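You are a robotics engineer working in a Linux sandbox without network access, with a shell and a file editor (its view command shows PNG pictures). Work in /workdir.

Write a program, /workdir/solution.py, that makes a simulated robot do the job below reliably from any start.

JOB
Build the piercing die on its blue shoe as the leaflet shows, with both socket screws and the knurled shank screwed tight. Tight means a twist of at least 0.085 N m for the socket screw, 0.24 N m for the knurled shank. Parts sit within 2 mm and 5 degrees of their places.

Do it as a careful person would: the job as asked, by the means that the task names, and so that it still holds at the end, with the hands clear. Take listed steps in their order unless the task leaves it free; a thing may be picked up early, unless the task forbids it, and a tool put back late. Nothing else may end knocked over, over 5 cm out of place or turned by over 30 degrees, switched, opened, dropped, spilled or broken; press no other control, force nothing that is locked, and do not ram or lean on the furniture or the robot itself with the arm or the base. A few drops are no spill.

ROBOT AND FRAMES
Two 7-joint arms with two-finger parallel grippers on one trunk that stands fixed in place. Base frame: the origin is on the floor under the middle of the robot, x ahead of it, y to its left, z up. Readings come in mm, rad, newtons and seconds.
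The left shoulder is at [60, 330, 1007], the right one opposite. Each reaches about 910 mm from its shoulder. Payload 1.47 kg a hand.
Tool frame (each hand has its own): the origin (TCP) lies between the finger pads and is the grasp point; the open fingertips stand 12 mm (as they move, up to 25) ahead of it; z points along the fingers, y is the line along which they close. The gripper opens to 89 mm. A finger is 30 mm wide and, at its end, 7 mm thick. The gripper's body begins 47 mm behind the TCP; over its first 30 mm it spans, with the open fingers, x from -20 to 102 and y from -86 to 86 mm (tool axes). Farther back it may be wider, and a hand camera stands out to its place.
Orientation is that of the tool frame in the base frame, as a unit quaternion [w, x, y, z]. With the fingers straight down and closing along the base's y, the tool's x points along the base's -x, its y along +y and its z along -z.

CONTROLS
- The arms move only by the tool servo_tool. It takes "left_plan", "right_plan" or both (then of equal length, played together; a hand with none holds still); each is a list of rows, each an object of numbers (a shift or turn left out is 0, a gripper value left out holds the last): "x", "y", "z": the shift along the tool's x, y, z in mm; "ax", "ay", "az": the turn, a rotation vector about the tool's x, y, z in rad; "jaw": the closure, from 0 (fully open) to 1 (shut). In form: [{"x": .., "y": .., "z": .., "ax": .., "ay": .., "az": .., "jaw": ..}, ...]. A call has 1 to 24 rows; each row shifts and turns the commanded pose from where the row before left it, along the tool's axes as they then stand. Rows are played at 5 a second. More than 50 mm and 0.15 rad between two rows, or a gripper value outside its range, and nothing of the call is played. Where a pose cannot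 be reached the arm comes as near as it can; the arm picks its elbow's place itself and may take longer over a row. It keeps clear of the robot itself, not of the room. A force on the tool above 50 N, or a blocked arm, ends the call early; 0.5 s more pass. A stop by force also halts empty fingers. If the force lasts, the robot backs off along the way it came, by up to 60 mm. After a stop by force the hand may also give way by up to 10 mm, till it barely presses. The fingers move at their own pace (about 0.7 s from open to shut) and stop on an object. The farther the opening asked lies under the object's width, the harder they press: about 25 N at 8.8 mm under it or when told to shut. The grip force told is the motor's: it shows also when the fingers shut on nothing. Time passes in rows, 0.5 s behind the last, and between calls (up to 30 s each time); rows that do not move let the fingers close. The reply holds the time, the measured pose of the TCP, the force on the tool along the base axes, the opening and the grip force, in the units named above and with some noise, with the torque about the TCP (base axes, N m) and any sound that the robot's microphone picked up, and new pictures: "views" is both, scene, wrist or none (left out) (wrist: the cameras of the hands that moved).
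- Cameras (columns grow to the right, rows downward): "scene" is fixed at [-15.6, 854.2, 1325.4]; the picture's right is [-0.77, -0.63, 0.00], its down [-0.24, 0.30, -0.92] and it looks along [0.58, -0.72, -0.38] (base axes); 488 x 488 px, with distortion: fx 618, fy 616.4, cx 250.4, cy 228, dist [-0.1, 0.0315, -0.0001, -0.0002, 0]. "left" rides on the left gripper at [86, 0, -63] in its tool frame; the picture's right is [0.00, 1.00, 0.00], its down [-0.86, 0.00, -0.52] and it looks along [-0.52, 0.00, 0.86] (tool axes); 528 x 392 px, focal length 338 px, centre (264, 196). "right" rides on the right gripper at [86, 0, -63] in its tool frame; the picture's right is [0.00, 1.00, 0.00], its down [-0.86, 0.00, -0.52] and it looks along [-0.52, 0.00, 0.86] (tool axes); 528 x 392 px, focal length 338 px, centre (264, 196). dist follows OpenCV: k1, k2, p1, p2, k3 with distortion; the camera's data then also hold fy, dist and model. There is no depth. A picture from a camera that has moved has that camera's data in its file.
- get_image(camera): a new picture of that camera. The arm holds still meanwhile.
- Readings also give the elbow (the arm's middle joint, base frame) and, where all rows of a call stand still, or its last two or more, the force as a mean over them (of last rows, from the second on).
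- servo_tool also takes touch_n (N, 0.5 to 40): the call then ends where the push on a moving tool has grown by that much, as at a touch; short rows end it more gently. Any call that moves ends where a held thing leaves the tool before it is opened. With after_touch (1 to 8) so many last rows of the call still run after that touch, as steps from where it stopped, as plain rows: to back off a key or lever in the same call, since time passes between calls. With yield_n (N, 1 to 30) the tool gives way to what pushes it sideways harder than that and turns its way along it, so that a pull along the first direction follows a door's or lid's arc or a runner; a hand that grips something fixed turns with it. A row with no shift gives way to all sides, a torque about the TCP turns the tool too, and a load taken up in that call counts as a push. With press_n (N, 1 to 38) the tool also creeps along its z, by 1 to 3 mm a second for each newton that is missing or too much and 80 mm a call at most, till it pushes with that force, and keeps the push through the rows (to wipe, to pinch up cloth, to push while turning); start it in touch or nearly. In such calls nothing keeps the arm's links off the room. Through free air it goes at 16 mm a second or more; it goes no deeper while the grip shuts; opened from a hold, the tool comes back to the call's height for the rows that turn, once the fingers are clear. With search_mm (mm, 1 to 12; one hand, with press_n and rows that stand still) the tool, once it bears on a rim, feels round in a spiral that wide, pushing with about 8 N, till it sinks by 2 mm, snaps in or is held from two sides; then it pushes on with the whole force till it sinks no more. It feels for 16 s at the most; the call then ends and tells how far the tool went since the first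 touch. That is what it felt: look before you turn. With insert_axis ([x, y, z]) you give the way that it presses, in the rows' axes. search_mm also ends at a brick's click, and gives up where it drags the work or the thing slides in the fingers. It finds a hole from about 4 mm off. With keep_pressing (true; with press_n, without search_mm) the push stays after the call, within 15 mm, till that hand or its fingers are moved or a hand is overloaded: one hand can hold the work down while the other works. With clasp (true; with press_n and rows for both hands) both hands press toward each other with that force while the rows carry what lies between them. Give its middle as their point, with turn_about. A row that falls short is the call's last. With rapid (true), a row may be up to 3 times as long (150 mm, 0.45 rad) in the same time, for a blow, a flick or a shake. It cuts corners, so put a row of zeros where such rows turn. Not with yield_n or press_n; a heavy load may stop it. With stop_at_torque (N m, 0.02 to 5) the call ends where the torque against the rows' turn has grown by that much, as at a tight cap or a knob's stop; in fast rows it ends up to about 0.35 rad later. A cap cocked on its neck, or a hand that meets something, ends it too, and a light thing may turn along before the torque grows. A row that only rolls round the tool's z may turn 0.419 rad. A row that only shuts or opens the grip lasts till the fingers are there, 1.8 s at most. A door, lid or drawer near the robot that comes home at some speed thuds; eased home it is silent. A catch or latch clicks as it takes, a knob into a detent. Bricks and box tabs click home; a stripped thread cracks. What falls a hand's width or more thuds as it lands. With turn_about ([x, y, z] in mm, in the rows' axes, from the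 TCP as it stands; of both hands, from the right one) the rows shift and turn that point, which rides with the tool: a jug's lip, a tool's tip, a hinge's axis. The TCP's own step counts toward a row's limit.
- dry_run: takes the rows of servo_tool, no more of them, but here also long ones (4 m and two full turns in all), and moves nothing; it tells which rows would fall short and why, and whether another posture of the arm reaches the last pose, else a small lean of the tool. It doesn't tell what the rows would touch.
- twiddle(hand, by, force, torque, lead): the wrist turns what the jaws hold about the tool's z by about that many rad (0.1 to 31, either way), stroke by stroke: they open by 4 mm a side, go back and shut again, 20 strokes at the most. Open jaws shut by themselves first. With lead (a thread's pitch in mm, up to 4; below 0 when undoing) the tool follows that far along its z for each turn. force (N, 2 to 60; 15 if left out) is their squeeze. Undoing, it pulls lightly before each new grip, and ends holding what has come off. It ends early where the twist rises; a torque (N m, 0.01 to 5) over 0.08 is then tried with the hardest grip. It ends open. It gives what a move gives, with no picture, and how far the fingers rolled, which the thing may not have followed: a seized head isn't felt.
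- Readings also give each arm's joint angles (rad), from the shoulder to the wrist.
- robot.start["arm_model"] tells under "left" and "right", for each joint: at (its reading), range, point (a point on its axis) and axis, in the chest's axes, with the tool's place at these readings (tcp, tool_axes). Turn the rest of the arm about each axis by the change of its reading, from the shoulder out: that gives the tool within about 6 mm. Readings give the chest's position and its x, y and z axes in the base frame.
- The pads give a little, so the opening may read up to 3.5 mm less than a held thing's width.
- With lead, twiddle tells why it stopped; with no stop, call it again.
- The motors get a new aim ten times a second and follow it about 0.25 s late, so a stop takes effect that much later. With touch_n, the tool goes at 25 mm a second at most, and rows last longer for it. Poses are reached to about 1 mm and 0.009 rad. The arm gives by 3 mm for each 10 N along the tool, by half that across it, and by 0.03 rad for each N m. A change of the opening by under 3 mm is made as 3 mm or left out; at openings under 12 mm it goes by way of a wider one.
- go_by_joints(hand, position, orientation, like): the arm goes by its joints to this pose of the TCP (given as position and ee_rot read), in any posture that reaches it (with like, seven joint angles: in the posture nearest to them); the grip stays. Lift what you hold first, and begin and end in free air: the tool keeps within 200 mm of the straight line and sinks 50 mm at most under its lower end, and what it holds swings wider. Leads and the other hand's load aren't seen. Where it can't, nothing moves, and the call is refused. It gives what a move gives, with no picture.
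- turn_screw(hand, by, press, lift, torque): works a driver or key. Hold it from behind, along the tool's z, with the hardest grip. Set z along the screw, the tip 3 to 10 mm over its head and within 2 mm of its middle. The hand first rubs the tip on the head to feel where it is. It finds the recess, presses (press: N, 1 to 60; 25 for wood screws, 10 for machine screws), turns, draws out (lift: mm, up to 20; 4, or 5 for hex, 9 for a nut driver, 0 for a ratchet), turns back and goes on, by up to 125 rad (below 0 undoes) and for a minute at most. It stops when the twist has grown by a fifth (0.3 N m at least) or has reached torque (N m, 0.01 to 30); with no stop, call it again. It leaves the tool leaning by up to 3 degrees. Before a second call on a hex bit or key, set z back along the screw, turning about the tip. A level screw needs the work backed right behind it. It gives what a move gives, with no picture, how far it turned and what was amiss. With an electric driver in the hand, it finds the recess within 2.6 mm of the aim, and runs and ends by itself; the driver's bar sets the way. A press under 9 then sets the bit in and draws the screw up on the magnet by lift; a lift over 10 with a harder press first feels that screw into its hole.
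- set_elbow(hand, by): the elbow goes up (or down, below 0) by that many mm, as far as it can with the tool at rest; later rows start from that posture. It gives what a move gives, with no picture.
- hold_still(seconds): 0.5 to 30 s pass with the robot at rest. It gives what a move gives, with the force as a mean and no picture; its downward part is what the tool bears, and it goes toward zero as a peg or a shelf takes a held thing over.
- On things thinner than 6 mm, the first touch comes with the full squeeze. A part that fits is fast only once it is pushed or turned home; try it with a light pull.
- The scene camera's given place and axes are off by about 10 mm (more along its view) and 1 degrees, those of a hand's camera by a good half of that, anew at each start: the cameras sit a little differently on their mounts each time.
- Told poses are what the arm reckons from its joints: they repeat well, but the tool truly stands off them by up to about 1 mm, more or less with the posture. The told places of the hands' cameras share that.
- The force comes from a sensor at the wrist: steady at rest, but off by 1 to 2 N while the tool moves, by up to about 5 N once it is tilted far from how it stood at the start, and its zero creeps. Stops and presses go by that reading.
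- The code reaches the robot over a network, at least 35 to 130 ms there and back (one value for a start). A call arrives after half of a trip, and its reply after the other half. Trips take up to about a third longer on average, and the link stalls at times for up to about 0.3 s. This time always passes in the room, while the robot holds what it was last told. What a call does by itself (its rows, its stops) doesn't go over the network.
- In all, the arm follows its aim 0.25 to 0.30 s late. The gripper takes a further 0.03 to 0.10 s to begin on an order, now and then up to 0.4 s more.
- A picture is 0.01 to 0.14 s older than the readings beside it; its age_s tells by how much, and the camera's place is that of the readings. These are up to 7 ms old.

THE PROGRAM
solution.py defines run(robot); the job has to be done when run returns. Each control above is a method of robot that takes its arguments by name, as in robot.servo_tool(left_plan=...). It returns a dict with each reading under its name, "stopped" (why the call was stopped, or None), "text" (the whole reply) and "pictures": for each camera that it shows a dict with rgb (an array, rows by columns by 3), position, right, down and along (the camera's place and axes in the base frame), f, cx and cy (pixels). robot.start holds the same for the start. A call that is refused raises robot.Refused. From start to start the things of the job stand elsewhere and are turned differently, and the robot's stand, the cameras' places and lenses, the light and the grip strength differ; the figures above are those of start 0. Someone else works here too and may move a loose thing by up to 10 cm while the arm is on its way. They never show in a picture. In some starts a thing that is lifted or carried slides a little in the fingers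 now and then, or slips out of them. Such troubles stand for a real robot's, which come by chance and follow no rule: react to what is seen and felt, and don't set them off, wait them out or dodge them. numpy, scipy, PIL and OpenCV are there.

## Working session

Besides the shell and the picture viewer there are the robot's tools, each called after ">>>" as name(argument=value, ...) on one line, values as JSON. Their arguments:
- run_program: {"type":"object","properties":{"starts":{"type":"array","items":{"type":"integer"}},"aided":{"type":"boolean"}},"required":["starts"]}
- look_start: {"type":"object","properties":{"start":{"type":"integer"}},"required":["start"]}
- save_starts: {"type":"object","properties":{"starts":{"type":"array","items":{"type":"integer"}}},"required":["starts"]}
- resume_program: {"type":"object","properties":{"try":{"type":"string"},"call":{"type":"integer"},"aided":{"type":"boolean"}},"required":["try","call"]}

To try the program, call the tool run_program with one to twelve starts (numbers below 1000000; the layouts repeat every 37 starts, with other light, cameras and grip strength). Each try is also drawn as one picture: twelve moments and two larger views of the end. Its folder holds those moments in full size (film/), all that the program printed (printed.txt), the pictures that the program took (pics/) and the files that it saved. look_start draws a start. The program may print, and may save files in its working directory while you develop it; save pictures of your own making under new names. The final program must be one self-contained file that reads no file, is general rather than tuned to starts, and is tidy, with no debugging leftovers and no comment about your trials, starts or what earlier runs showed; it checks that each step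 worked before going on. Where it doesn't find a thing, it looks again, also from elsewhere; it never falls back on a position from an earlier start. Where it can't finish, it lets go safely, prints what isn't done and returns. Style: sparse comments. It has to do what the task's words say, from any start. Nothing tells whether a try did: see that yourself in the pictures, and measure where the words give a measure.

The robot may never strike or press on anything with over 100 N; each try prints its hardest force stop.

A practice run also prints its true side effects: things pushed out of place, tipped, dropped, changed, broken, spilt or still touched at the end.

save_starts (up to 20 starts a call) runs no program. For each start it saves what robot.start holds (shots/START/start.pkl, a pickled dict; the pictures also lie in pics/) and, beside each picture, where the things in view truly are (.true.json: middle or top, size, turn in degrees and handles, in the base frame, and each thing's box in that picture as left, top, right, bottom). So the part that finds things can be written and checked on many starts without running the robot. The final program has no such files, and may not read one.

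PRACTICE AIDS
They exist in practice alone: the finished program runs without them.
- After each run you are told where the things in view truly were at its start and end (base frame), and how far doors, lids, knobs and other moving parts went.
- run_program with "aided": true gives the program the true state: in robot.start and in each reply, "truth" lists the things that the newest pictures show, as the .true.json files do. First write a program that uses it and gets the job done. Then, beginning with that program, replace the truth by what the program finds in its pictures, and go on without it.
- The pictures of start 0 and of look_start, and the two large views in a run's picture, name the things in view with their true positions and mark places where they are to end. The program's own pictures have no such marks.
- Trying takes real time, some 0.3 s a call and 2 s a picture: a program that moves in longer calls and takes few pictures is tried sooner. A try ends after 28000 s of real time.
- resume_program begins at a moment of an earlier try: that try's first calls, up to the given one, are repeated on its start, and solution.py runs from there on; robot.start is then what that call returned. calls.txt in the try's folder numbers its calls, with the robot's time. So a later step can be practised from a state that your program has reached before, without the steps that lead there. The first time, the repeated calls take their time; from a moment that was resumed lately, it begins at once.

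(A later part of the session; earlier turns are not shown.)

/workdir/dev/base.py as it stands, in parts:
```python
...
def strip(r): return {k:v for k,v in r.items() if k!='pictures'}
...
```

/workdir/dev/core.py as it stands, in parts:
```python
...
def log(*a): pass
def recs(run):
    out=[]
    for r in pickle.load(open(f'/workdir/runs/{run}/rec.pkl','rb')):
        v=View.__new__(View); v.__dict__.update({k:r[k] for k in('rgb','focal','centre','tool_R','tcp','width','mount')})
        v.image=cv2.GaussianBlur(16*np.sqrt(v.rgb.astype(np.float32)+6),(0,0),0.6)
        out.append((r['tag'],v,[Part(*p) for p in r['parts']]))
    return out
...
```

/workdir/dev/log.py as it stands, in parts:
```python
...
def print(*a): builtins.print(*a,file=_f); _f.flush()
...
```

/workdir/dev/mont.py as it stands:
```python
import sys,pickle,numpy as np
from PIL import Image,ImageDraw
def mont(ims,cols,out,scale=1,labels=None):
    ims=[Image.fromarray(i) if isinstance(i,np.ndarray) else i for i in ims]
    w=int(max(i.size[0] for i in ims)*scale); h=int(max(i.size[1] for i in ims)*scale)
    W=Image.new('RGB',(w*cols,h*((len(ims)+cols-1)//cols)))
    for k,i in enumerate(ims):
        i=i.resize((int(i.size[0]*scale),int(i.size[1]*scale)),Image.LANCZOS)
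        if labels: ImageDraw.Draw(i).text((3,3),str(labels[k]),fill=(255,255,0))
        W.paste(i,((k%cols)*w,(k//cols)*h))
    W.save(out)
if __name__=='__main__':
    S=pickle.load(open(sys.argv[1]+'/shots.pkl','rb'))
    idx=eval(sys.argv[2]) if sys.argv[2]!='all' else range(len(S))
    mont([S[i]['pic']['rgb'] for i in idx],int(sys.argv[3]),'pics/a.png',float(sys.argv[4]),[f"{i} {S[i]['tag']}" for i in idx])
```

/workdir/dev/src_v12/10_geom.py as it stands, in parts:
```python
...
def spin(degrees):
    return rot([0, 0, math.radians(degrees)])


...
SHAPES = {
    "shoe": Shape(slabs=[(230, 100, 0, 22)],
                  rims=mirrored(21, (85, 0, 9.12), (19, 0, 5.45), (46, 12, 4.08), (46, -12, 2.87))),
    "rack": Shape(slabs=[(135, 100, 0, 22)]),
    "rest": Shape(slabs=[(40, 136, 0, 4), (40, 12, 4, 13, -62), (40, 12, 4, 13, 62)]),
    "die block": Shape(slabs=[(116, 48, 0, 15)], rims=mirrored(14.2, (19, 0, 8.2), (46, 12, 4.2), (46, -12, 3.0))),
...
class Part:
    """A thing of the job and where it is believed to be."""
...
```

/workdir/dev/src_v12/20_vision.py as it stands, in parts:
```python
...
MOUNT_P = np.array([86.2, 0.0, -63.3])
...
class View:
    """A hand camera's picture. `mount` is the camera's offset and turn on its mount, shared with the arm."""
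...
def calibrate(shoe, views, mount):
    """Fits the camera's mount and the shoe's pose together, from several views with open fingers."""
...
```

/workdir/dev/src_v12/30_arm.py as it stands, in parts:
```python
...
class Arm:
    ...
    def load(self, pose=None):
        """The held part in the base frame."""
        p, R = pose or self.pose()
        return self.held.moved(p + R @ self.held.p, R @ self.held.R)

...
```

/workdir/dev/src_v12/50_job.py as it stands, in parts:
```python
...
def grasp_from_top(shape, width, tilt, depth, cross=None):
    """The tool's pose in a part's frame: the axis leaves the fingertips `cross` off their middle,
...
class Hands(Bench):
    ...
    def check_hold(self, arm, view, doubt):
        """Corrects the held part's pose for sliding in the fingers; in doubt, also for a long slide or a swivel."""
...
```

View /workdir/runs/031_start94/film.png

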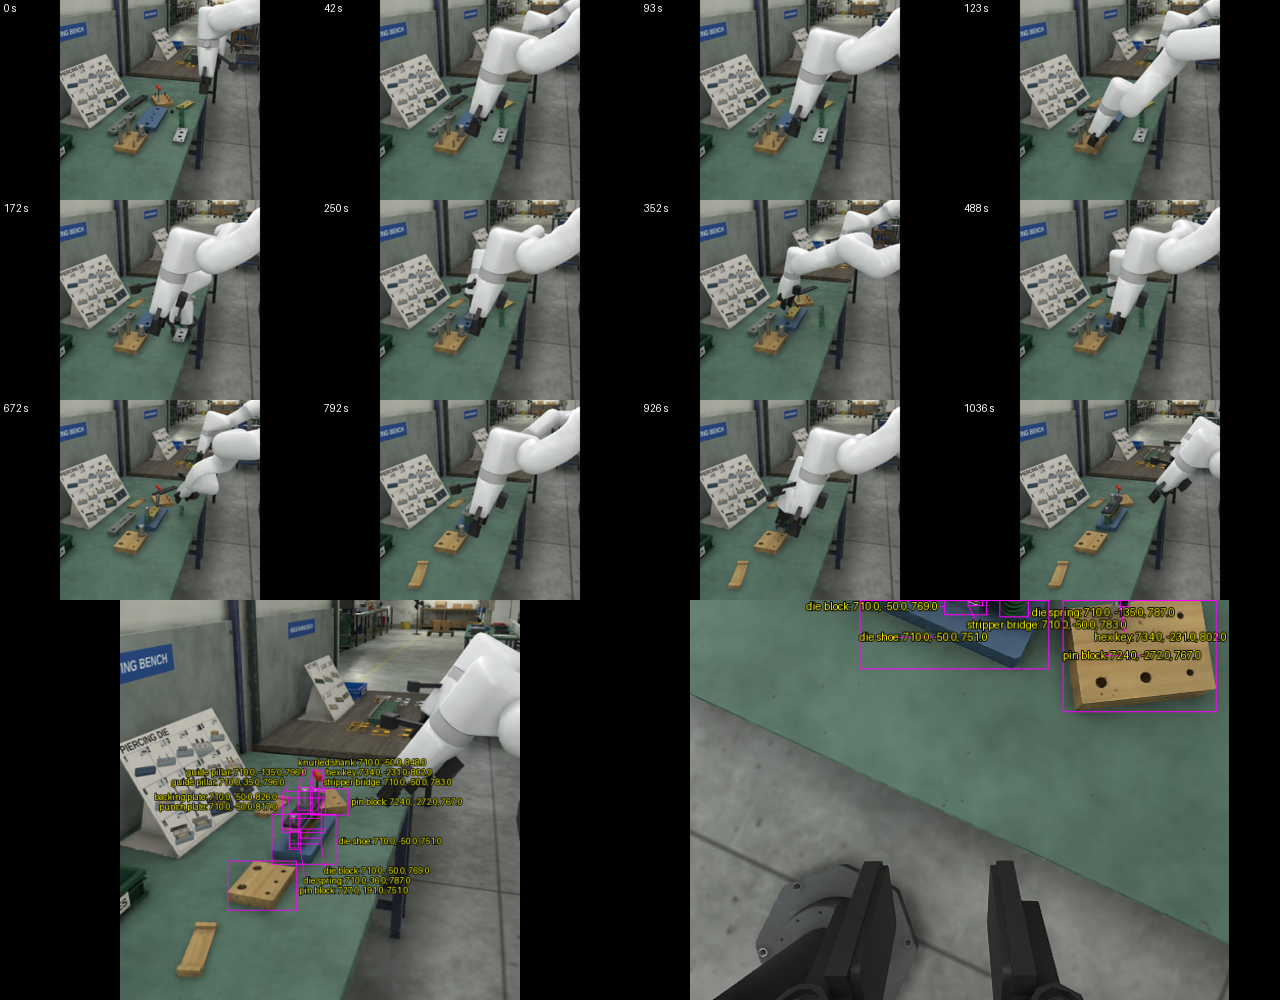

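View /workdir/runs/031_start97/film.png

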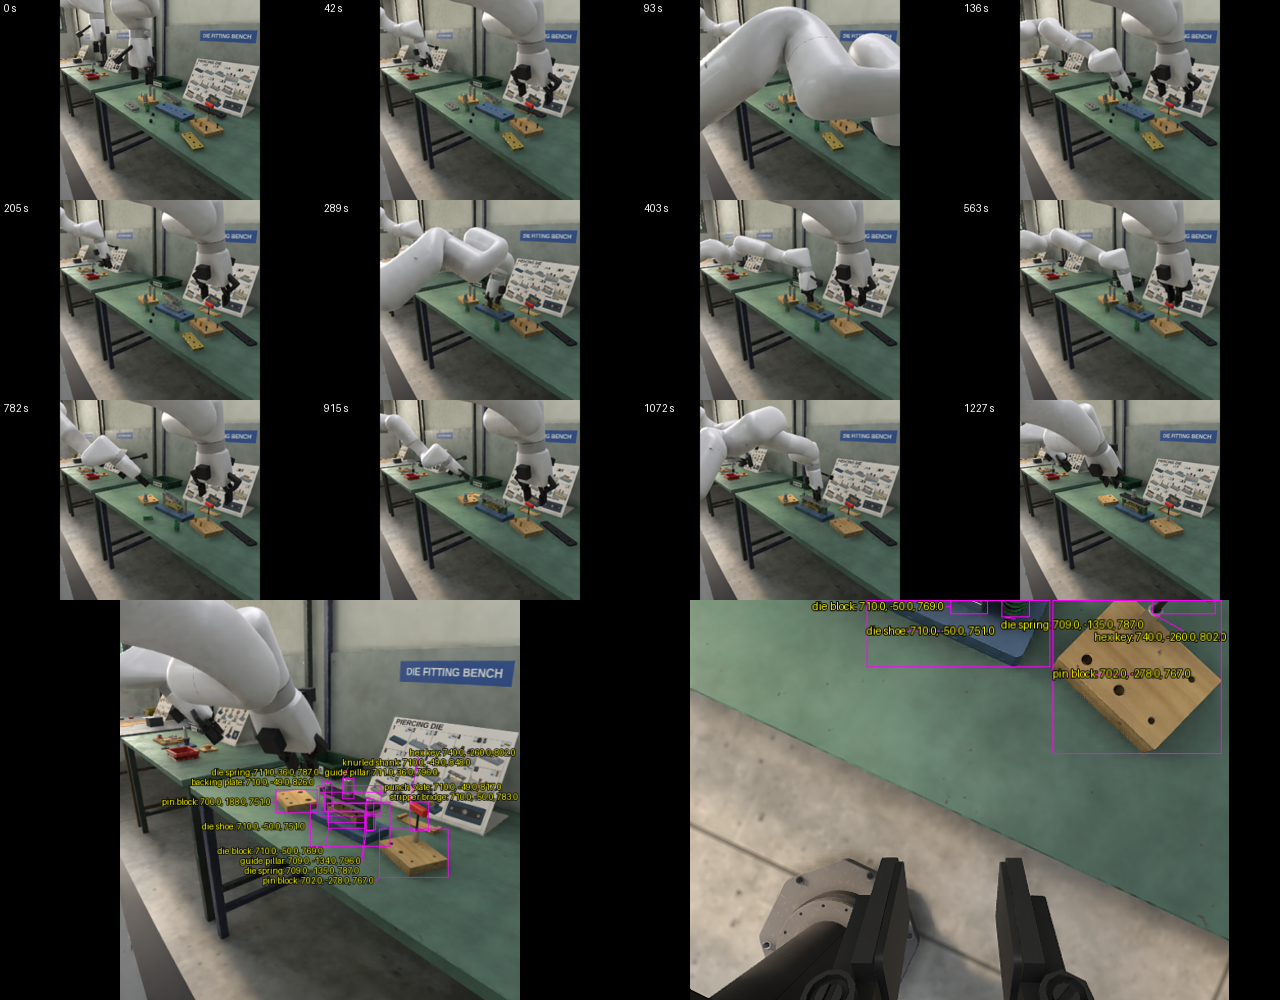

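```bash
cd /workdir/runs; ls 031_start94 031_start94/film; ls 031_start94/pics | wc -l; cat 031_start94/printed.txt; head -5 031_start94/calls.txt
```

```text
031_start94:
calls.txt
film
film.png
pics
printed.txt
solution.py

031_start94/film:
00_0s.png
01_42s.png
02_93s.png
03_123s.png
04_172s.png
05_250s.png
06_352s.png
07_488s.png
08_672s.png
09_792s.png
10_926s.png
11_1036s.png
204
Left for later: a plate's rest is out of place.
Left for later: a plate's rest is out of place.
Not done: a plate's rest may be out of its place.
1 3.8 s go_by_joints
2 7.3 s go_by_joints
3 9.4 s servo_tool
4 11.5 s servo_tool
5 13.6 s servo_tool
```

```bash
cd /workdir/runs/031_start94; awk '$2>715 && $2<860' calls.txt | tr '\n' ';'; echo; ls pics | grep png | tr '\n' ' '; cat pics/$(ls pics | grep json | tail -1); cat ../../dev/core.py | head -60; cat ../../dev/mock.py
```

```text
285 715.6 s servo_tool;286 717.5 s servo_tool;287 720.3 s servo_tool;288 721.9 s servo_tool;289 723.5 s servo_tool;290 729.8 s servo_tool;291 732.5 s servo_tool;292 733.9 s servo_tool;293 735.3 s servo_tool;294 736.7 s servo_tool;295 742.0 s servo_tool;296 743.5 s servo_tool;297 745.0 s servo_tool;298 747.4 s servo_tool;299 750.1 s servo_tool;300 751.1 s servo_tool;301 752.4 s servo_tool;302 754.2 s servo_tool;303 757.3 s go_by_joints;304 759.2 s servo_tool;305 762.7 s servo_tool;306 764.2 s servo_tool;307 765.8 s servo_tool;308 771.3 s servo_tool;309 773.6 s servo_tool;310 775.9 s servo_tool;311 781.8 s servo_tool;312 783.3 s servo_tool;313 784.8 s servo_tool;314 792.0 s servo_tool;315 794.0 s servo_tool;316 795.4 s servo_tool;317 796.8 s servo_tool;318 798.1 s servo_tool;319 802.4 s servo_tool;320 804.1 s servo_tool;321 805.2 s servo_tool;322 806.2 s servo_tool;323 807.3 s servo_tool;324 811.3 s servo_tool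;325 813.0 s servo_tool;326 814.5 s servo_tool;327 816.3 s servo_tool;328 818.4 s servo_tool;329 819.4 s servo_tool;330 820.9 s servo_tool;331 824.9 s servo_tool;332 826.9 s servo_tool;333 828.2 s servo_tool;334 829.7 s servo_tool;335 830.9 s servo_tool;336 834.4 s servo_tool;337 836.2 s servo_tool;338 837.3 s servo_tool;339 841.0 s servo_tool;340 842.2 s servo_tool;341 844.7 s servo_tool;342 845.9 s servo_tool;343 848.8 s servo_tool;344 850.3 s servo_tool;345 851.7 s servo_tool;346 853.6 s servo_tool;347 855.6 s servo_tool;348 857.5 s servo_tool;349 858.9 s servo_tool;
000_left.png 000_right.png 000_scene.png 004_left.png 005_left.png 006_left.png 009_right.png 010_right.png 012_right.png 013_right.png 015_right.png 016_right.png 018_right.png 021_left.png 022_left.png 024_left.png 025_left.png 029_right.png 039_right.png 041_right.png 042_right.png 043_right.png 045_right.png 046_right.png 049_left.png 055_left.png 061_left.png 063_left.png 069_left.png 077_left.png 080_right.png 086_right.png 095_right.png 096_right.png 104_right.png 116_right.png 119_right.png 124_right.png 135_right.png 136_right.png 142_right.png 149_right.png 150_right.png 156_right.png 164_right.png 165_right.png 171_right.png 177_right.png 179_left.png 220_right.png 252_left.png 265_right.png 275_left.png 281_left.png 288_left.png 289_left.png 294_left.png 300_left.png 301_left.png 306_left.png 312_left.png 313_left.png 319_left.png 324_left.png 325_left.png 334_left.png 335_left.png 336_left.png 337_left.png 342_left.png 349_left.png 353_right.png 354_right.png 355_right.png 356_right.png 357_right.png 358_right.png 359_right.png 360_right.png 361_right.png 362_right.png 368_right.png 379_right.png 380_right.png 385_right.png 399_right.png 400_right.png 405_right.png 412_right.png 413_right.png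 414_right.png 415_right.png 416_right.png 417_right.png 418_right.png 419_right.png 420_right.png 421_right.png 422_right.png 428_right.png 436_right.png 437_right.png {"position": [781.6, -19.8, 1004.3], "right": [0.3966, -0.918, -0.0007], "down": [-0.8388, -0.3627, 0.406], "along": [-0.373, -0.1605, -0.9139], "f": 338.0, "cx": 264.0, "cy": 196.0, "age_s": 0.045}import glob,pickle,sys,os
_d=os.path.dirname(os.path.abspath(__file__))
for _f in sorted(glob.glob(_d+'/src/*.py')): exec(compile(open(_f).read(),_f,'exec'))
from mont import mont
np.set_printoptions(precision=2,suppress=True,linewidth=170)
def draw(view,parts,scale=3,box=None,gamma=0.7,others=()):
    im=cv2.resize((255*(view.rgb/255)**gamma).astype('u1'),None,fx=scale,fy=scale,interpolation=cv2.INTER_CUBIC)
    for part in parts:
        e=visible_edges(part,view,[o for o in others if o is not part])
        for q in view.project(e[:,:3]@part.R.T+part.p):
            cv2.circle(im,tuple(np.round(((q+0.5)*scale-0.5)*4).astype(int)),4,(255,0,0),-1,cv2.LINE_AA,2)
    if box is not None:
        c=np.clip(view.project(box[0]),[box[1],box[2]],[528-box[1],392-box[2]]).astype(int)
        im=im[(c[1]-box[2])*scale:(c[1]+box[2])*scale,(c[0]-box[1])*scale:(c[0]+box[1])*scale]
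    return im
def log(*a): pass
def recs(run):
    out=[]
    for r in pickle.load(open(f'/workdir/runs/{run}/rec.pkl','rb')):
        v=View.__new__(View); v.__dict__.update({k:r[k] for k in('rgb','focal','centre','tool_R','tcp','width','mount')})
        v.image=cv2.GaussianBlur(16*np.sqrt(v.rgb.astype(np.float32)+6),(0,0),0.6)
        out.append((r['tag'],v,[Part(*p) for p in r['parts']]))
    return out
def truth(*a): return ''
def dev_mode(*a): return False
def dev(*a): return False
def dev_torque(*a): pass
def dev_save(*a): pass
def dev_load(*a): return False
from core import *
from lay import things, racks
import pickle
NAMES={'die block':'die block','stripper bridge':'stripper','punch plate':'punch plate','backing plate':'backing plate','die spring':'spring','die bush':'bush'}
class R0:
    start=pickle.load(open('/workdir/shots/0/start.pkl','rb'))
def job(s):
    J=Job(R0); D=things(s); K=racks(D)
    J.shoe=Part('shoe',[710,-50,740],spin(-90))
    for side,k in(('left','L'),('right','R')):
        r=Part('rack',[*K[k][:2],740],spin(K[k][2])); J.racks[side]=r
        J.loose+=[Part(kind,r.at(u,v,z),r.R) for kind,u,v,z in RACKS[side]]
    for n,k in NAMES.items():
        for p in D.get(n,[]):
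            z=13 if 'plate' in k else 0
            J.loose.append(Part(k,[p[0],p[1],740+z],spin(p[2])))
            if z: J.homes.append(Part('rest',[p[0],p[1],740],spin(p[2]+90))); J.loose.append(J.homes[-1].moved())
    return J
```

```bash
cd /workdir/dev; cat mont.py; python3 - <<'E'
from core import *
from PIL import Image
import json
n=['294','300','301','306','312','313','319','324','325','334','335','336','337','342','349']
ims=[np.array(Image.open(f'/workdir/runs/031_start94/pics/{k}_left.png').convert('RGB'))[::2,::2] for k in n]
for k in n: print(k,json.load(open(f'/workdir/runs/031_start94/pics/{k}_left.json'))['position'])
mont(ims,5,'/workdir/pics/a.png',1,n)
E
```

```text
import sys,pickle,numpy as np
from PIL import Image,ImageDraw
def mont(ims,cols,out,scale=1,labels=None):
    ims=[Image.fromarray(i) if isinstance(i,np.ndarray) else i for i in ims]
    w=int(max(i.size[0] for i in ims)*scale); h=int(max(i.size[1] for i in ims)*scale)
    W=Image.new('RGB',(w*cols,h*((len(ims)+cols-1)//cols)))
    for k,i in enumerate(ims):
        i=i.resize((int(i.size[0]*scale),int(i.size[1]*scale)),Image.LANCZOS)
        if labels: ImageDraw.Draw(i).text((3,3),str(labels[k]),fill=(255,255,0))
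        W.paste(i,((k%cols)*w,(k//cols)*h))
    W.save(out)
if __name__=='__main__':
    S=pickle.load(open(sys.argv[1]+'/shots.pkl','rb'))
    idx=eval(sys.argv[2]) if sys.argv[2]!='all' else range(len(S))
    mont([S[i]['pic']['rgb'] for i in idx],int(sys.argv[3]),'pics/a.png',float(sys.argv[4]),[f"{i} {S[i]['tag']}" for i in idx])
294 [753.1, -158.7, 965.0]
300 [752.9, -159.5, 985.4]
301 [569.2, -29.0, 943.1]
306 [725.0, 27.4, 1023.2]
312 [727.9, 24.7, 960.1]
313 [593.4, -153.6, 942.9]
319 [722.2, -146.5, 1021.4]
324 [724.1, -150.0, 959.5]
325 [849.6, 132.6, 945.0]
334 [752.8, 487.3, 999.9]
335 [693.4, 410.7, 1005.3]
336 [771.2, 351.1, 998.8]
337 [769.6, 381.4, 928.1]
342 [655.9, -86.8, 993.1]
349 [710.8, -89.8, 962.6]
```

View /workdir/pics/a.png

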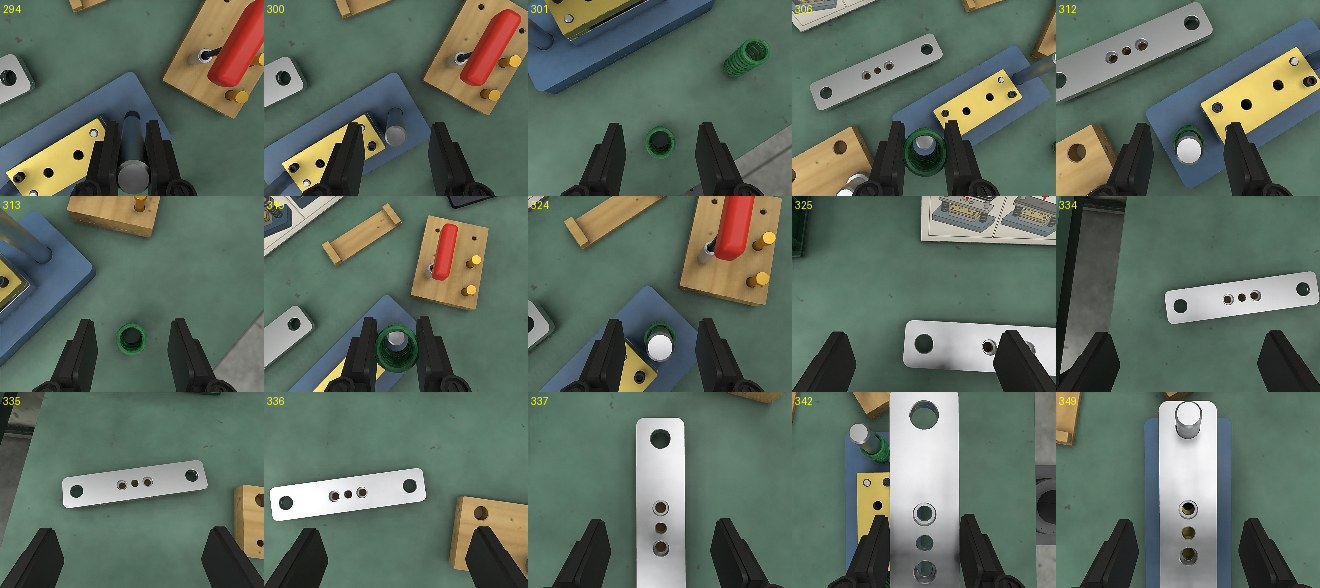

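```bash
cd /workdir/dev; python3 - <<'E'
from core import *
from PIL import Image
import json
n=['353','354','355','356','357','358','359','360','361','362']
ims=[np.array(Image.open(f'/workdir/runs/031_start94/pics/{k}_right.png').convert('RGB'))[::2,::2] for k in n]
for k in n: print(k,json.load(open(f'/workdir/runs/031_start94/pics/{k}_right.json'))['position'])
mont(ims,5,'/workdir/pics/a.png',1,n)
E
sed -n 349,366p ../runs/031_start94/calls.txt
```

```text
353 [829.4, -144.6, 999.7]
354 [771.8, -226.1, 1007.1]
355 [850.2, -284.0, 1001.0]
356 [830.4, -144.4, 1000.5]
357 [772.5, -223.8, 1006.9]
358 [850.1, -283.5, 1000.8]
359 [830.5, -142.0, 1000.5]
360 [772.2, -221.8, 1006.1]
361 [851.2, -280.4, 1001.0]
362 [746.4, -248.6, 913.1]
349 858.9 s servo_tool
350 863.3 s servo_tool
351 866.0 s servo_tool
352 867.2 s servo_tool
353 868.9 s servo_tool
354 870.3 s servo_tool
355 875.5 s servo_tool
356 877.9 s servo_tool
357 879.3 s servo_tool
358 881.4 s servo_tool
359 883.2 s servo_tool
360 884.3 s servo_tool
361 885.5 s servo_tool
362 889.5 s servo_tool
363 891.7 s servo_tool
364 893.4 s servo_tool
365 899.0 s servo_tool
366 900.5 s servo_tool
```

View /workdir/pics/a.png

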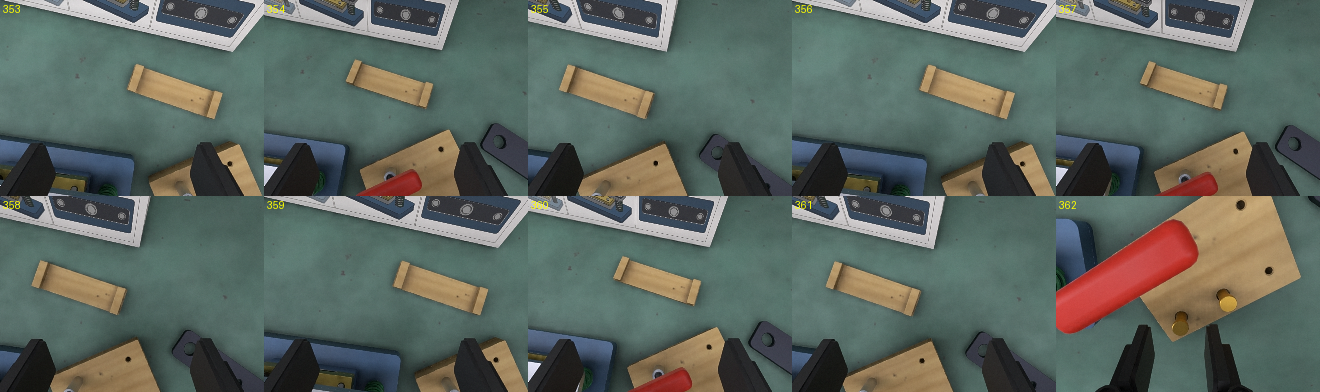

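```bash
cd /workdir/runs; grep -H -E "^ *[0-9]+ +[0-9]+ rest \[" 02[4-9]*/log.txt 030*/log.txt 01[5-9]*/log.txt 02[0-3]*/log.txt 2>/dev/null | python3 -c "
import sys,re
n=0;big=[]
for l in sys.stdin:
    v=[float(x) for x in re.findall(r'-?\d+\.?\d*',l.split('rest')[1])]
    n+=1
    if (v[0]**2+v[1]**2)**.5>30 or abs(v[3])>15: print(l.strip())
print(n)"; grep -H -E "plan rest|slide rest" 0*/log.txt | cut -c1-150
```

```text
025_start58/log.txt:  42   157 rest [ -0.04 -83.95   0.  ] 0
026_start61/log.txt: 295   720 rest [-34.04 110.72   0.  ] 26
026_start62/log.txt:  40   147 rest [ -3.26 -43.54   0.  ] 4
027_start74/log.txt: 321   821 rest [-85.69 240.68   0.  ] 15
028_start77/log.txt: 307   774 rest [-39.22 128.18   0.  ] 10
028_start78/log.txt: 315   775 rest [-55.18 204.77   0.  ] 20
028_start79/log.txt:  40   158 rest [ -7.39 -87.55   0.  ] 1
028_start80/log.txt:  42   158 rest [-13.19 -85.95   0.  ] 2
028_start82/log.txt: 301   745 rest [-26.15 132.64   0.  ] 32
028_start83/log.txt:  43   164 rest [-12.04 -74.4    0.  ] 5
028_start83/log.txt: 339   889 rest [-7.43 69.58  0.  ] 19
028_start84/log.txt: 315   795 rest [ 7.89 34.86  0.  ] 0
028_start88/log.txt: 315   784 rest [-23.81  44.6    0.  ] -2
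029_start200/log.txt: 252   562 rest [-74.83 214.65   0.  ] 6
029_start203/log.txt:  40   147 rest [ -5.38 -33.93   0.  ] 0
029_start206/log.txt:  42   156 rest [  0.33 -75.18   0.  ] 0
029_start206/log.txt: 479  1195 rest [-81.91 202.93   2.71] -2
029_start207/log.txt:  45   164 rest [ -0.48 -84.85   0.  ] -4
029_start210/log.txt:  40   144 rest [ -0.66 -45.08   0.  ] 0
030_start216/log.txt: 447  1073 rest [-41.54 134.5    0.  ] 27
030_start219/log.txt: 224   558 rest [-59.71 101.47   0.  ] 5
015_start2/log.txt:  51   148 rest [-81.1  304.68   0.  ] 22
016_start5/log.txt:  40   158 rest [ -6.68 -93.08   0.  ] 0
016_start6/log.txt:  42   157 rest [-13.27 -79.01   1.03] 1
017_start9/log.txt:  43   161 rest [-12.14 -71.93   1.87] 5
023_start54/log.txt: 316   782 rest [-5.62 76.54  0.  ] 23
023_start55/log.txt: 323   820 rest [-69.12 224.86   0.  ] 25
023_start56/log.txt: 305   787 rest [-16.58 112.79   0.  ] 21
151
015_start2/log.txt:  51   148 plan rest left 35 21 0.0 10.9 5.6 
016_start5/log.txt:  40   158 plan rest right 35 -7 0.0 10.8 10.8 
016_start6/log.txt:  42   157 plan rest right 35 -8 0.0 10.8 10.8 
017_start9/log.txt:  43   161 plan rest right 35 -3 0.0 10.9 10.8 
023_start54/log.txt: 316   782 plan rest left 45 12 0.7 10.8 11.0 
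023_start55/log.txt: 323   820 plan rest left 45 23 0.7 10.8 10.9 
023_start56/log.txt: 305   787 plan rest left 35 11 0.0 10.9 11.0 
025_start58/log.txt:  42   157 plan rest right 25 1 2.1 7.3 10.9 
026_start61/log.txt: 295   720 plan rest left 45 17 0.7 10.8 11.0 
026_start62/log.txt:  40   147 plan rest right 45 3 0.7 10.9 9.8 
027_start74/log.txt: 321   821 plan rest left 45 15 0.7 10.9 10.9 
028_start77/log.txt: 307   774 plan rest left 35 7 0.0 10.9 10.9 
028_start78/log.txt: 315   775 plan rest left 35 12 0.0 10.9 11.0 
028_start79/log.txt:  40   158 plan rest right 35 -6 0.0 10.8 10.8 
028_start80/log.txt:  42   158 plan rest right 35 -7 0.0 6.6 10.8 
028_start82/log.txt: 301   745 plan rest left 45 19 0.7 10.8 11.0 
028_start83/log.txt:  43   164 plan rest right 35 -3 0.0 10.9 10.8 
028_start83/log.txt: 339   889 plan rest left 45 10 0.7 10.9 11.0 
028_start88/log.txt: 315   784 plan rest left 35 9 0.0 10.8 10.2 
029_start200/log.txt: 252   562 plan rest left 35 8 0.0 11.0 10.9 
029_start206/log.txt:  42   156 plan rest right 35 1 0.0 9.8 10.9 
029_start206/log.txt: 479  1195 plan rest left 35 25 0.0 10.8 3.7 
029_start207/log.txt:  45   164 plan rest none 
029_start207/log.txt:  45   164 plan rest none 
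029_start207/log.txt:  45   164 slide rest right [-19.52  84.85   0.  ] 0 -45 50 
029_start210/log.txt:  40   144 plan rest right 45 -1 0.7 10.9 10.7 
030_start216/log.txt: 447  1073 plan rest left 45 12 0.7 10.9 11.0 
030_start219/log.txt: 224   558 plan rest left 35 12 0.0 10.9 10.8 
```

```bash
cd /workdir/dev; python3 - <<'E'
from core import *
from PIL import Image
import json,glob,re
d='/workdir/runs/031_start97/'
t={int(l.split()[0]):float(l.split()[1]) for l in open(d+'calls.txt')}
fs=sorted(glob.glob(d+'pics/*_[lr]*.png'))
n=[f for f in fs if 1 and 318<=int(f.split('/')[-1][:3])<=385]
print([(f.split('/')[-1],json.load(open(f[:-3]+'json'))['position']) for f in n])
ims=[np.array(Image.open(f).convert('RGB').resize((264,196))) for f in n]
mont(ims,5,'/workdir/pics/a.png',1,[f.split('/')[-1] for f in n])
E
```

```text
[('326_right.png', [548.4, 33.5, 991.3]), ('327_right.png', [523.9, -61.6, 1000.8]), ('328_right.png', [618.2, -88.7, 990.5]), ('331_left.png', [546.7, -29.9, 925.1]), ('340_right.png', [533.9, 44.6, 988.7]), ('341_right.png', [513.1, -51.3, 999.7]), ('342_right.png', [607.5, -75.3, 990.3]), ('347_left.png', [548.6, -29.5, 925.7]), ('353_left.png', [741.2, 152.0, 889.4]), ('358_left.png', [741.7, 153.5, 851.0]), ('362_right.png', [601.6, -194.6, 943.5]), ('368_right.png', [725.2, -130.8, 1022.3]), ('373_right.png', [729.7, -129.6, 960.1]), ('375_left.png', [867.4, 197.5, 943.6]), ('382_left.png', [780.3, 389.2, 999.3]), ('384_left.png', [709.1, 319.4, 1004.5]), ('385_left.png', [777.9, 248.7, 997.8])]
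```

View /workdir/pics/a.png

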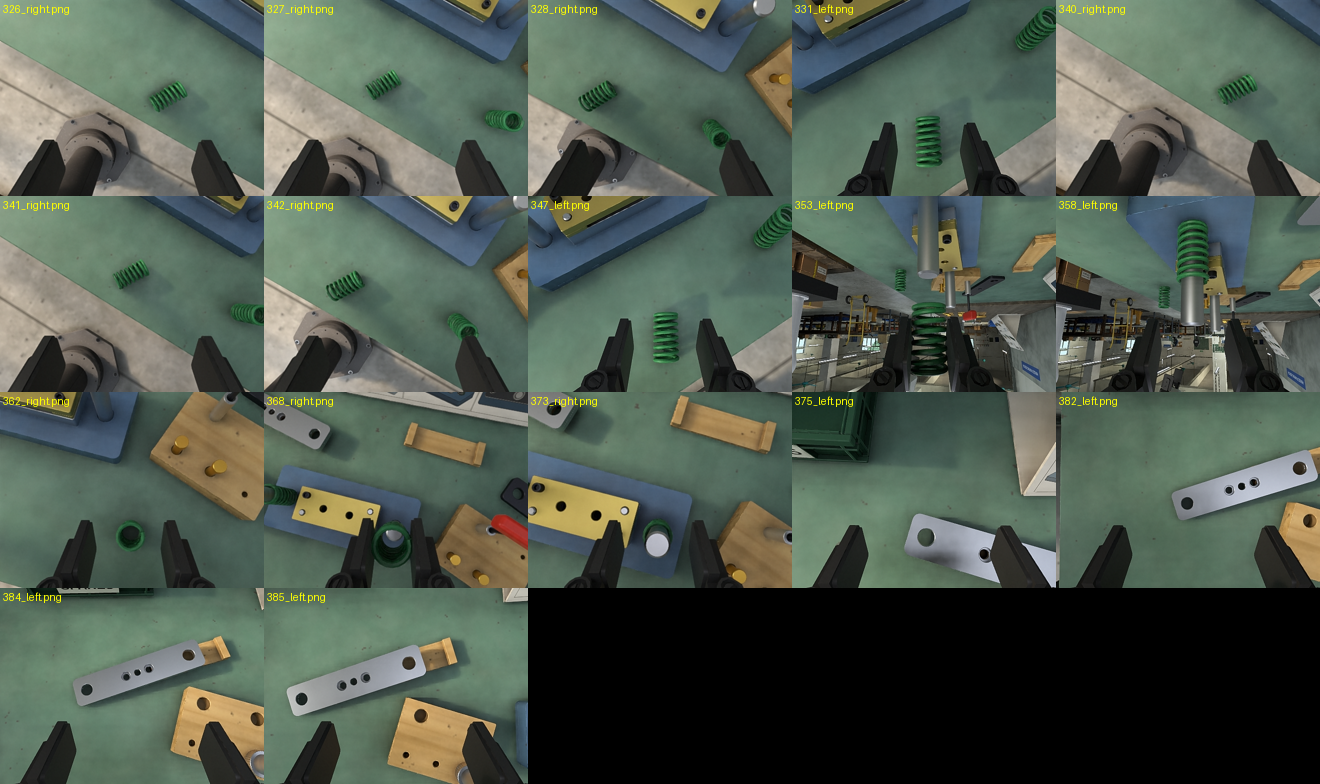

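```bash
cd /workdir/dev; python3 - <<'E'
from core import *
from PIL import Image
import json,glob,re
d='/workdir/runs/031_start97/'
fs=sorted(glob.glob(d+'pics/*_[lr]*.png'))
n=[f for f in fs if 1 and 285<=int(f.split('/')[-1][:3])<=325]
print([(f.split('/')[-1],json.load(open(f[:-3]+'json'))['position']) for f in n])
ims=[np.array(Image.open(f).convert('RGB').resize((396,294))) for f in n]
mont(ims,3,'/workdir/pics/a.png',1,[f.split('/')[-1] for f in n])
E
sed -n 292,326p ../runs/031_start97/calls.txt | tr '\n' ';'
```

```text
[('287_left.png', [752.5, -159.3, 965.7]), ('296_left.png', [753.7, -160.4, 983.8]), ('297_left.png', [619.8, 52.9, 941.9]), ('302_left.png', [725.0, 27.2, 1021.7]), ('308_left.png', [731.6, 23.1, 1027.6]), ('313_left.png', [730.2, 22.1, 1028.2])]
292 766.2 s servo_tool;293 769.4 s servo_tool;294 771.0 s servo_tool;295 772.6 s servo_tool;296 777.1 s servo_tool;297 778.3 s servo_tool;298 781.6 s go_by_joints;299 784.5 s servo_tool;300 786.6 s servo_tool;301 788.8 s servo_tool;302 790.2 s servo_tool;303 791.5 s servo_tool;304 797.1 s servo_tool;305 799.8 s servo_tool;306 801.5 s servo_tool;307 806.0 s servo_tool;308 807.5 s servo_tool;309 809.2 s servo_tool;310 810.5 s servo_tool;311 812.7 s servo_tool;312 815.4 s go_by_joints;313 816.5 s servo_tool;314 819.5 s servo_tool;315 821.6 s servo_tool;316 823.6 s servo_tool;317 825.1 s servo_tool;318 826.4 s servo_tool;319 829.7 s servo_tool;320 831.4 s servo_tool;321 835.9 s servo_tool;322 837.3 s servo_tool;323 838.8 s servo_tool;324 840.1 s servo_tool;325 844.4 s servo_tool;326 848.1 s servo_tool;
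```

View /workdir/pics/a.png

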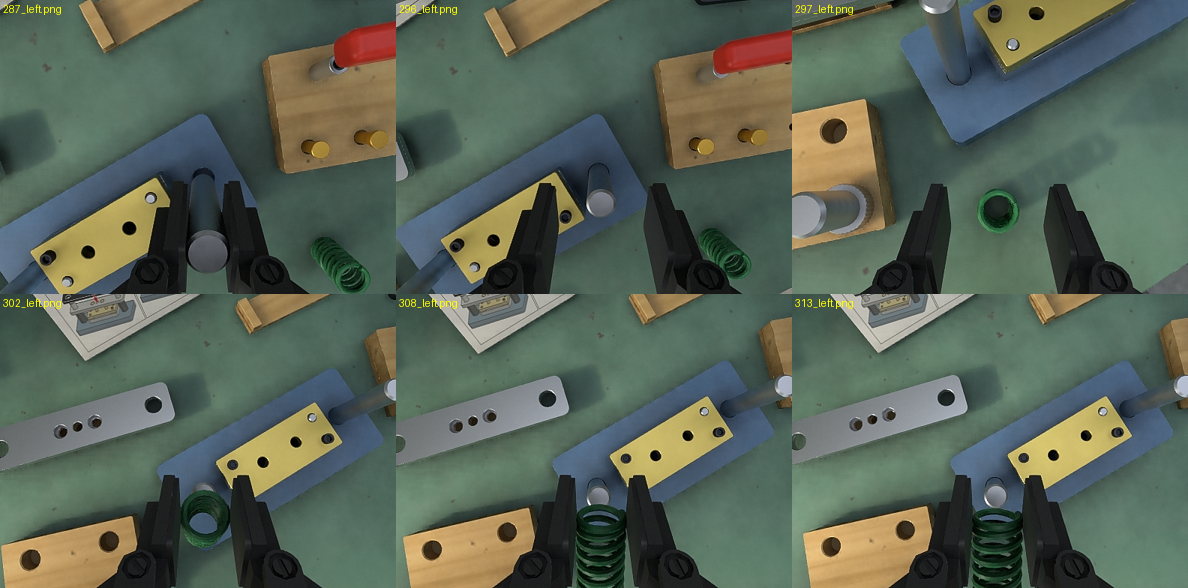

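```bash
cd /workdir/dev; cat > t38.py <<'E'
from core import *
import json,glob,collections,re
from PIL import Image
def view(d,name,width,mount):
    j=json.load(open(d+name+'.json')); j['rgb']=np.array(Image.open(d+name+'.png').convert('RGB'))
    v=View(j,np.zeros(3),width,mount); v.tcp=np.array(j['position'])-v.tool_R@MOUNT_P
    return v
if __name__=='__main__':
    d='/workdir/runs/031_start97/pics/'
    print(sorted(f[-13:-4] for f in glob.glob(d+'0[012]*.png')))
    S=collections.defaultdict(list)
    for f in glob.glob('/workdir/runs/02[3-8]*/log.txt'):
        kind=None
        for l in open(f):
            w=l.split()
            if len(w)>3 and w[2]=='plan': kind=w[3]+(w[4] if w[4] in('plate','block') else '')
            if len(w)>3 and w[2]=='inhand':
                n=[float(x) for x in re.findall(r'-?\d+\.?\d*(?:e-?\d+)?',l.split('inhand')[1].split('#')[0])]
                S[kind].append((n[4],n[2],f[14:-8],l.split('#')[1].strip()))
    for k,v in S.items():
        s=np.array([x[0] for x in v]); print(k,len(v),np.percentile(s,[0,2,5,10,50,90]),[x for x in v if x[0]<0.45][:6], 'slides',[round(x[1],1) for x in v if abs(x[1])>3])
E
python3 t38.py
```

```text
['/000_left', '/004_left', '/005_left', '/006_left', '/021_left', '/022_left', '/024_left', '/025_left', '000_right', '000_scene', '009_right', '010_right', '012_right', '013_right', '015_right', '016_right', '018_right', '029_right']
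dowel 76 [0.3  0.41 0.46 0.49 0.62 0.78] [(0.42, -1.14, '027_start70', '16'), (0.3, 1.53, '028_start79', '20'), (0.39, 0.78, '028_start82', '12'), (0.44, -0.12, '026_start67', '8')] slides []
dieblock 38 [0.58 0.65 0.69 0.72 0.81 0.87] [] slides [-3.7, -5.2]
bush 64 [0.63 0.65 0.69 0.71 0.83 0.91] [] slides []
stripper 36 [0.6  0.61 0.62 0.67 0.77 0.86] [] slides []
screw 74 [0.33 0.37 0.39 0.49 0.63 0.75] [(0.37, 0.79, '028_start87', '40'), (0.38, 1.0, '026_start62', '40'), (0.39, 7.18, '028_start81', '36'), (0.33, -0.36, '024_start53', '23'), (0.37, -1.53, '026_start66', '40'), (0.43, 0.21, '028_start83', '47')] slides [3.0, 4.2, 7.2, 3.1]
pillar 73 [0.38 0.43 0.49 0.56 0.71 0.81] [(0.4, -21.04, '028_start87', '58'), (0.38, 1.82, '023_start53', '48')] slides [-21.0, -20.0, -3.4, 3.5]
spring 68 [0.66 0.68 0.71 0.74 0.84 0.91] [] slides [-4.4, -7.5]
punchplate 34 [0.49 0.56 0.63 0.65 0.76 0.79] [] slides [-4.3, -6.4]
punch 76 [0.4  0.43 0.46 0.47 0.62 0.76] [(0.4, 0.72, '026_start64', '78'), (0.4, 0.91, '028_start88', '94')] slides []
backingplate 31 [0.5  0.51 0.53 0.55 0.66 0.7 ] [] slides [-4.7]
shank 31 [0.56 0.57 0.57 0.57 0.67 0.72] [] slides [-3.0]
```

```bash
cd /workdir/dev; cat > t39.py <<'E'
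from t38 import *
import core
G=core.__dict__
class A:
    def __init__(s,v,load): s.v,s.l=v,load; s.res=None
    def pose(s): return s.v.tcp,s.v.tool_R
    def load(s): return s.l
    def hold(s,x): s.res=x
OUT=[]
G['log']=lambda *a: OUT.append(a[1:4])
H=Hands.__new__(Hands)
d='/workdir/runs/031_start97/pics/'
mount=np.zeros(6)
vs=[view(d,n+'_left',88.8,mount) for n in('021','022','024','025')]
shoe=calibrate(Part('shoe',[710,-50,740],spin(-90)),vs,mount); print(shoe.p,shoe.score,mount)
v=view(d,'302_left',25.5,mount)
p,R=grasp_from_top(SHAPES['spring'],26.5,40,26)
load=Part('spring',v.tcp+v.tool_R@(-R.T@p),v.tool_R@R.T); print(load.p,load.axis)
for doubt in(False,True):
    H.check_hold(A(v,load),v,doubt); print(OUT[-1])
n=0
for f in sorted(glob.glob('/workdir/runs/02[6-8]*/rec.pkl')):
    run=f.split('/')[-2]
    for i,(tag,v,parts) in enumerate(recs(run)):
        if tag.startswith('inhand') and parts[0].kind in('dowel','pillar','spring','shank'):
            H.check_hold(A(v,parts[0]),v,False); a=OUT[-1]
            if a[2]>0.55: continue
            H.check_hold(A(v,parts[0]),v,True); b=OUT[-1]; n+=1
            print(run,i,parts[0].kind,a,'SAME' if a[2]==b[2] else b)
E
python3 t39.py 2>&1 | sed 's/np.float64//g' | cut -c1-200
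```

```text
[709.72 -49.21 738.04] 0.9514738917350769 [ 5.28 -3.59 -6.4  -0.01 -0.    0.  ]
[710.57  35.41 866.47] [0. 0. 1.]
(array([ 3.17,  0.  , -5.64]), (-5.641262065891521), 0.48)
(array([ 3.17,  0.  , -5.64]), (-5.641262065891521), 0.48)
026_start65 8 dowel (array([-0.03, -0.  , -0.12]), (-0.030652902965688213), 0.47) SAME
028_start79 16 dowel (array([-0.05,  0.  , -0.19]), (-0.027990514776907456), 0.55) SAME
028_start79 20 dowel (array([-0.05,  0.  , -0.25]), (-0.04238452999828122), 0.3) (array([ 4.11, -0.  , -1.12]), (-6.301575038580564), 0.58)
028_start81 48 pillar (array([ 2.34, -0.  , -1.53]), (-1.693880897926176), 0.45) SAME
028_start82 12 dowel (array([-0.03,  0.  , -0.26]), (-0.06649016269787789), 0.36) SAME
028_start82 48 pillar (array([0.03, 0.  , 0.23]), (0.033844589382865414), 0.5) SAME
028_start84 16 dowel (array([-0.03, -0.  , -0.12]), (-0.02680576263230857), 0.52) SAME
028_start85 12 dowel (array([-0.13, -0.  , -0.53]), (-0.06663663229219292), 0.54) SAME
028_start87 52 pillar (array([-0.07, -0.  , -0.4 ]), (-0.06722502564789595), 0.53) SAME
028_start87 58 pillar (array([-0.05,  0.  , -0.1 ]), (-0.011140647256726163), 0.38) SAME
```

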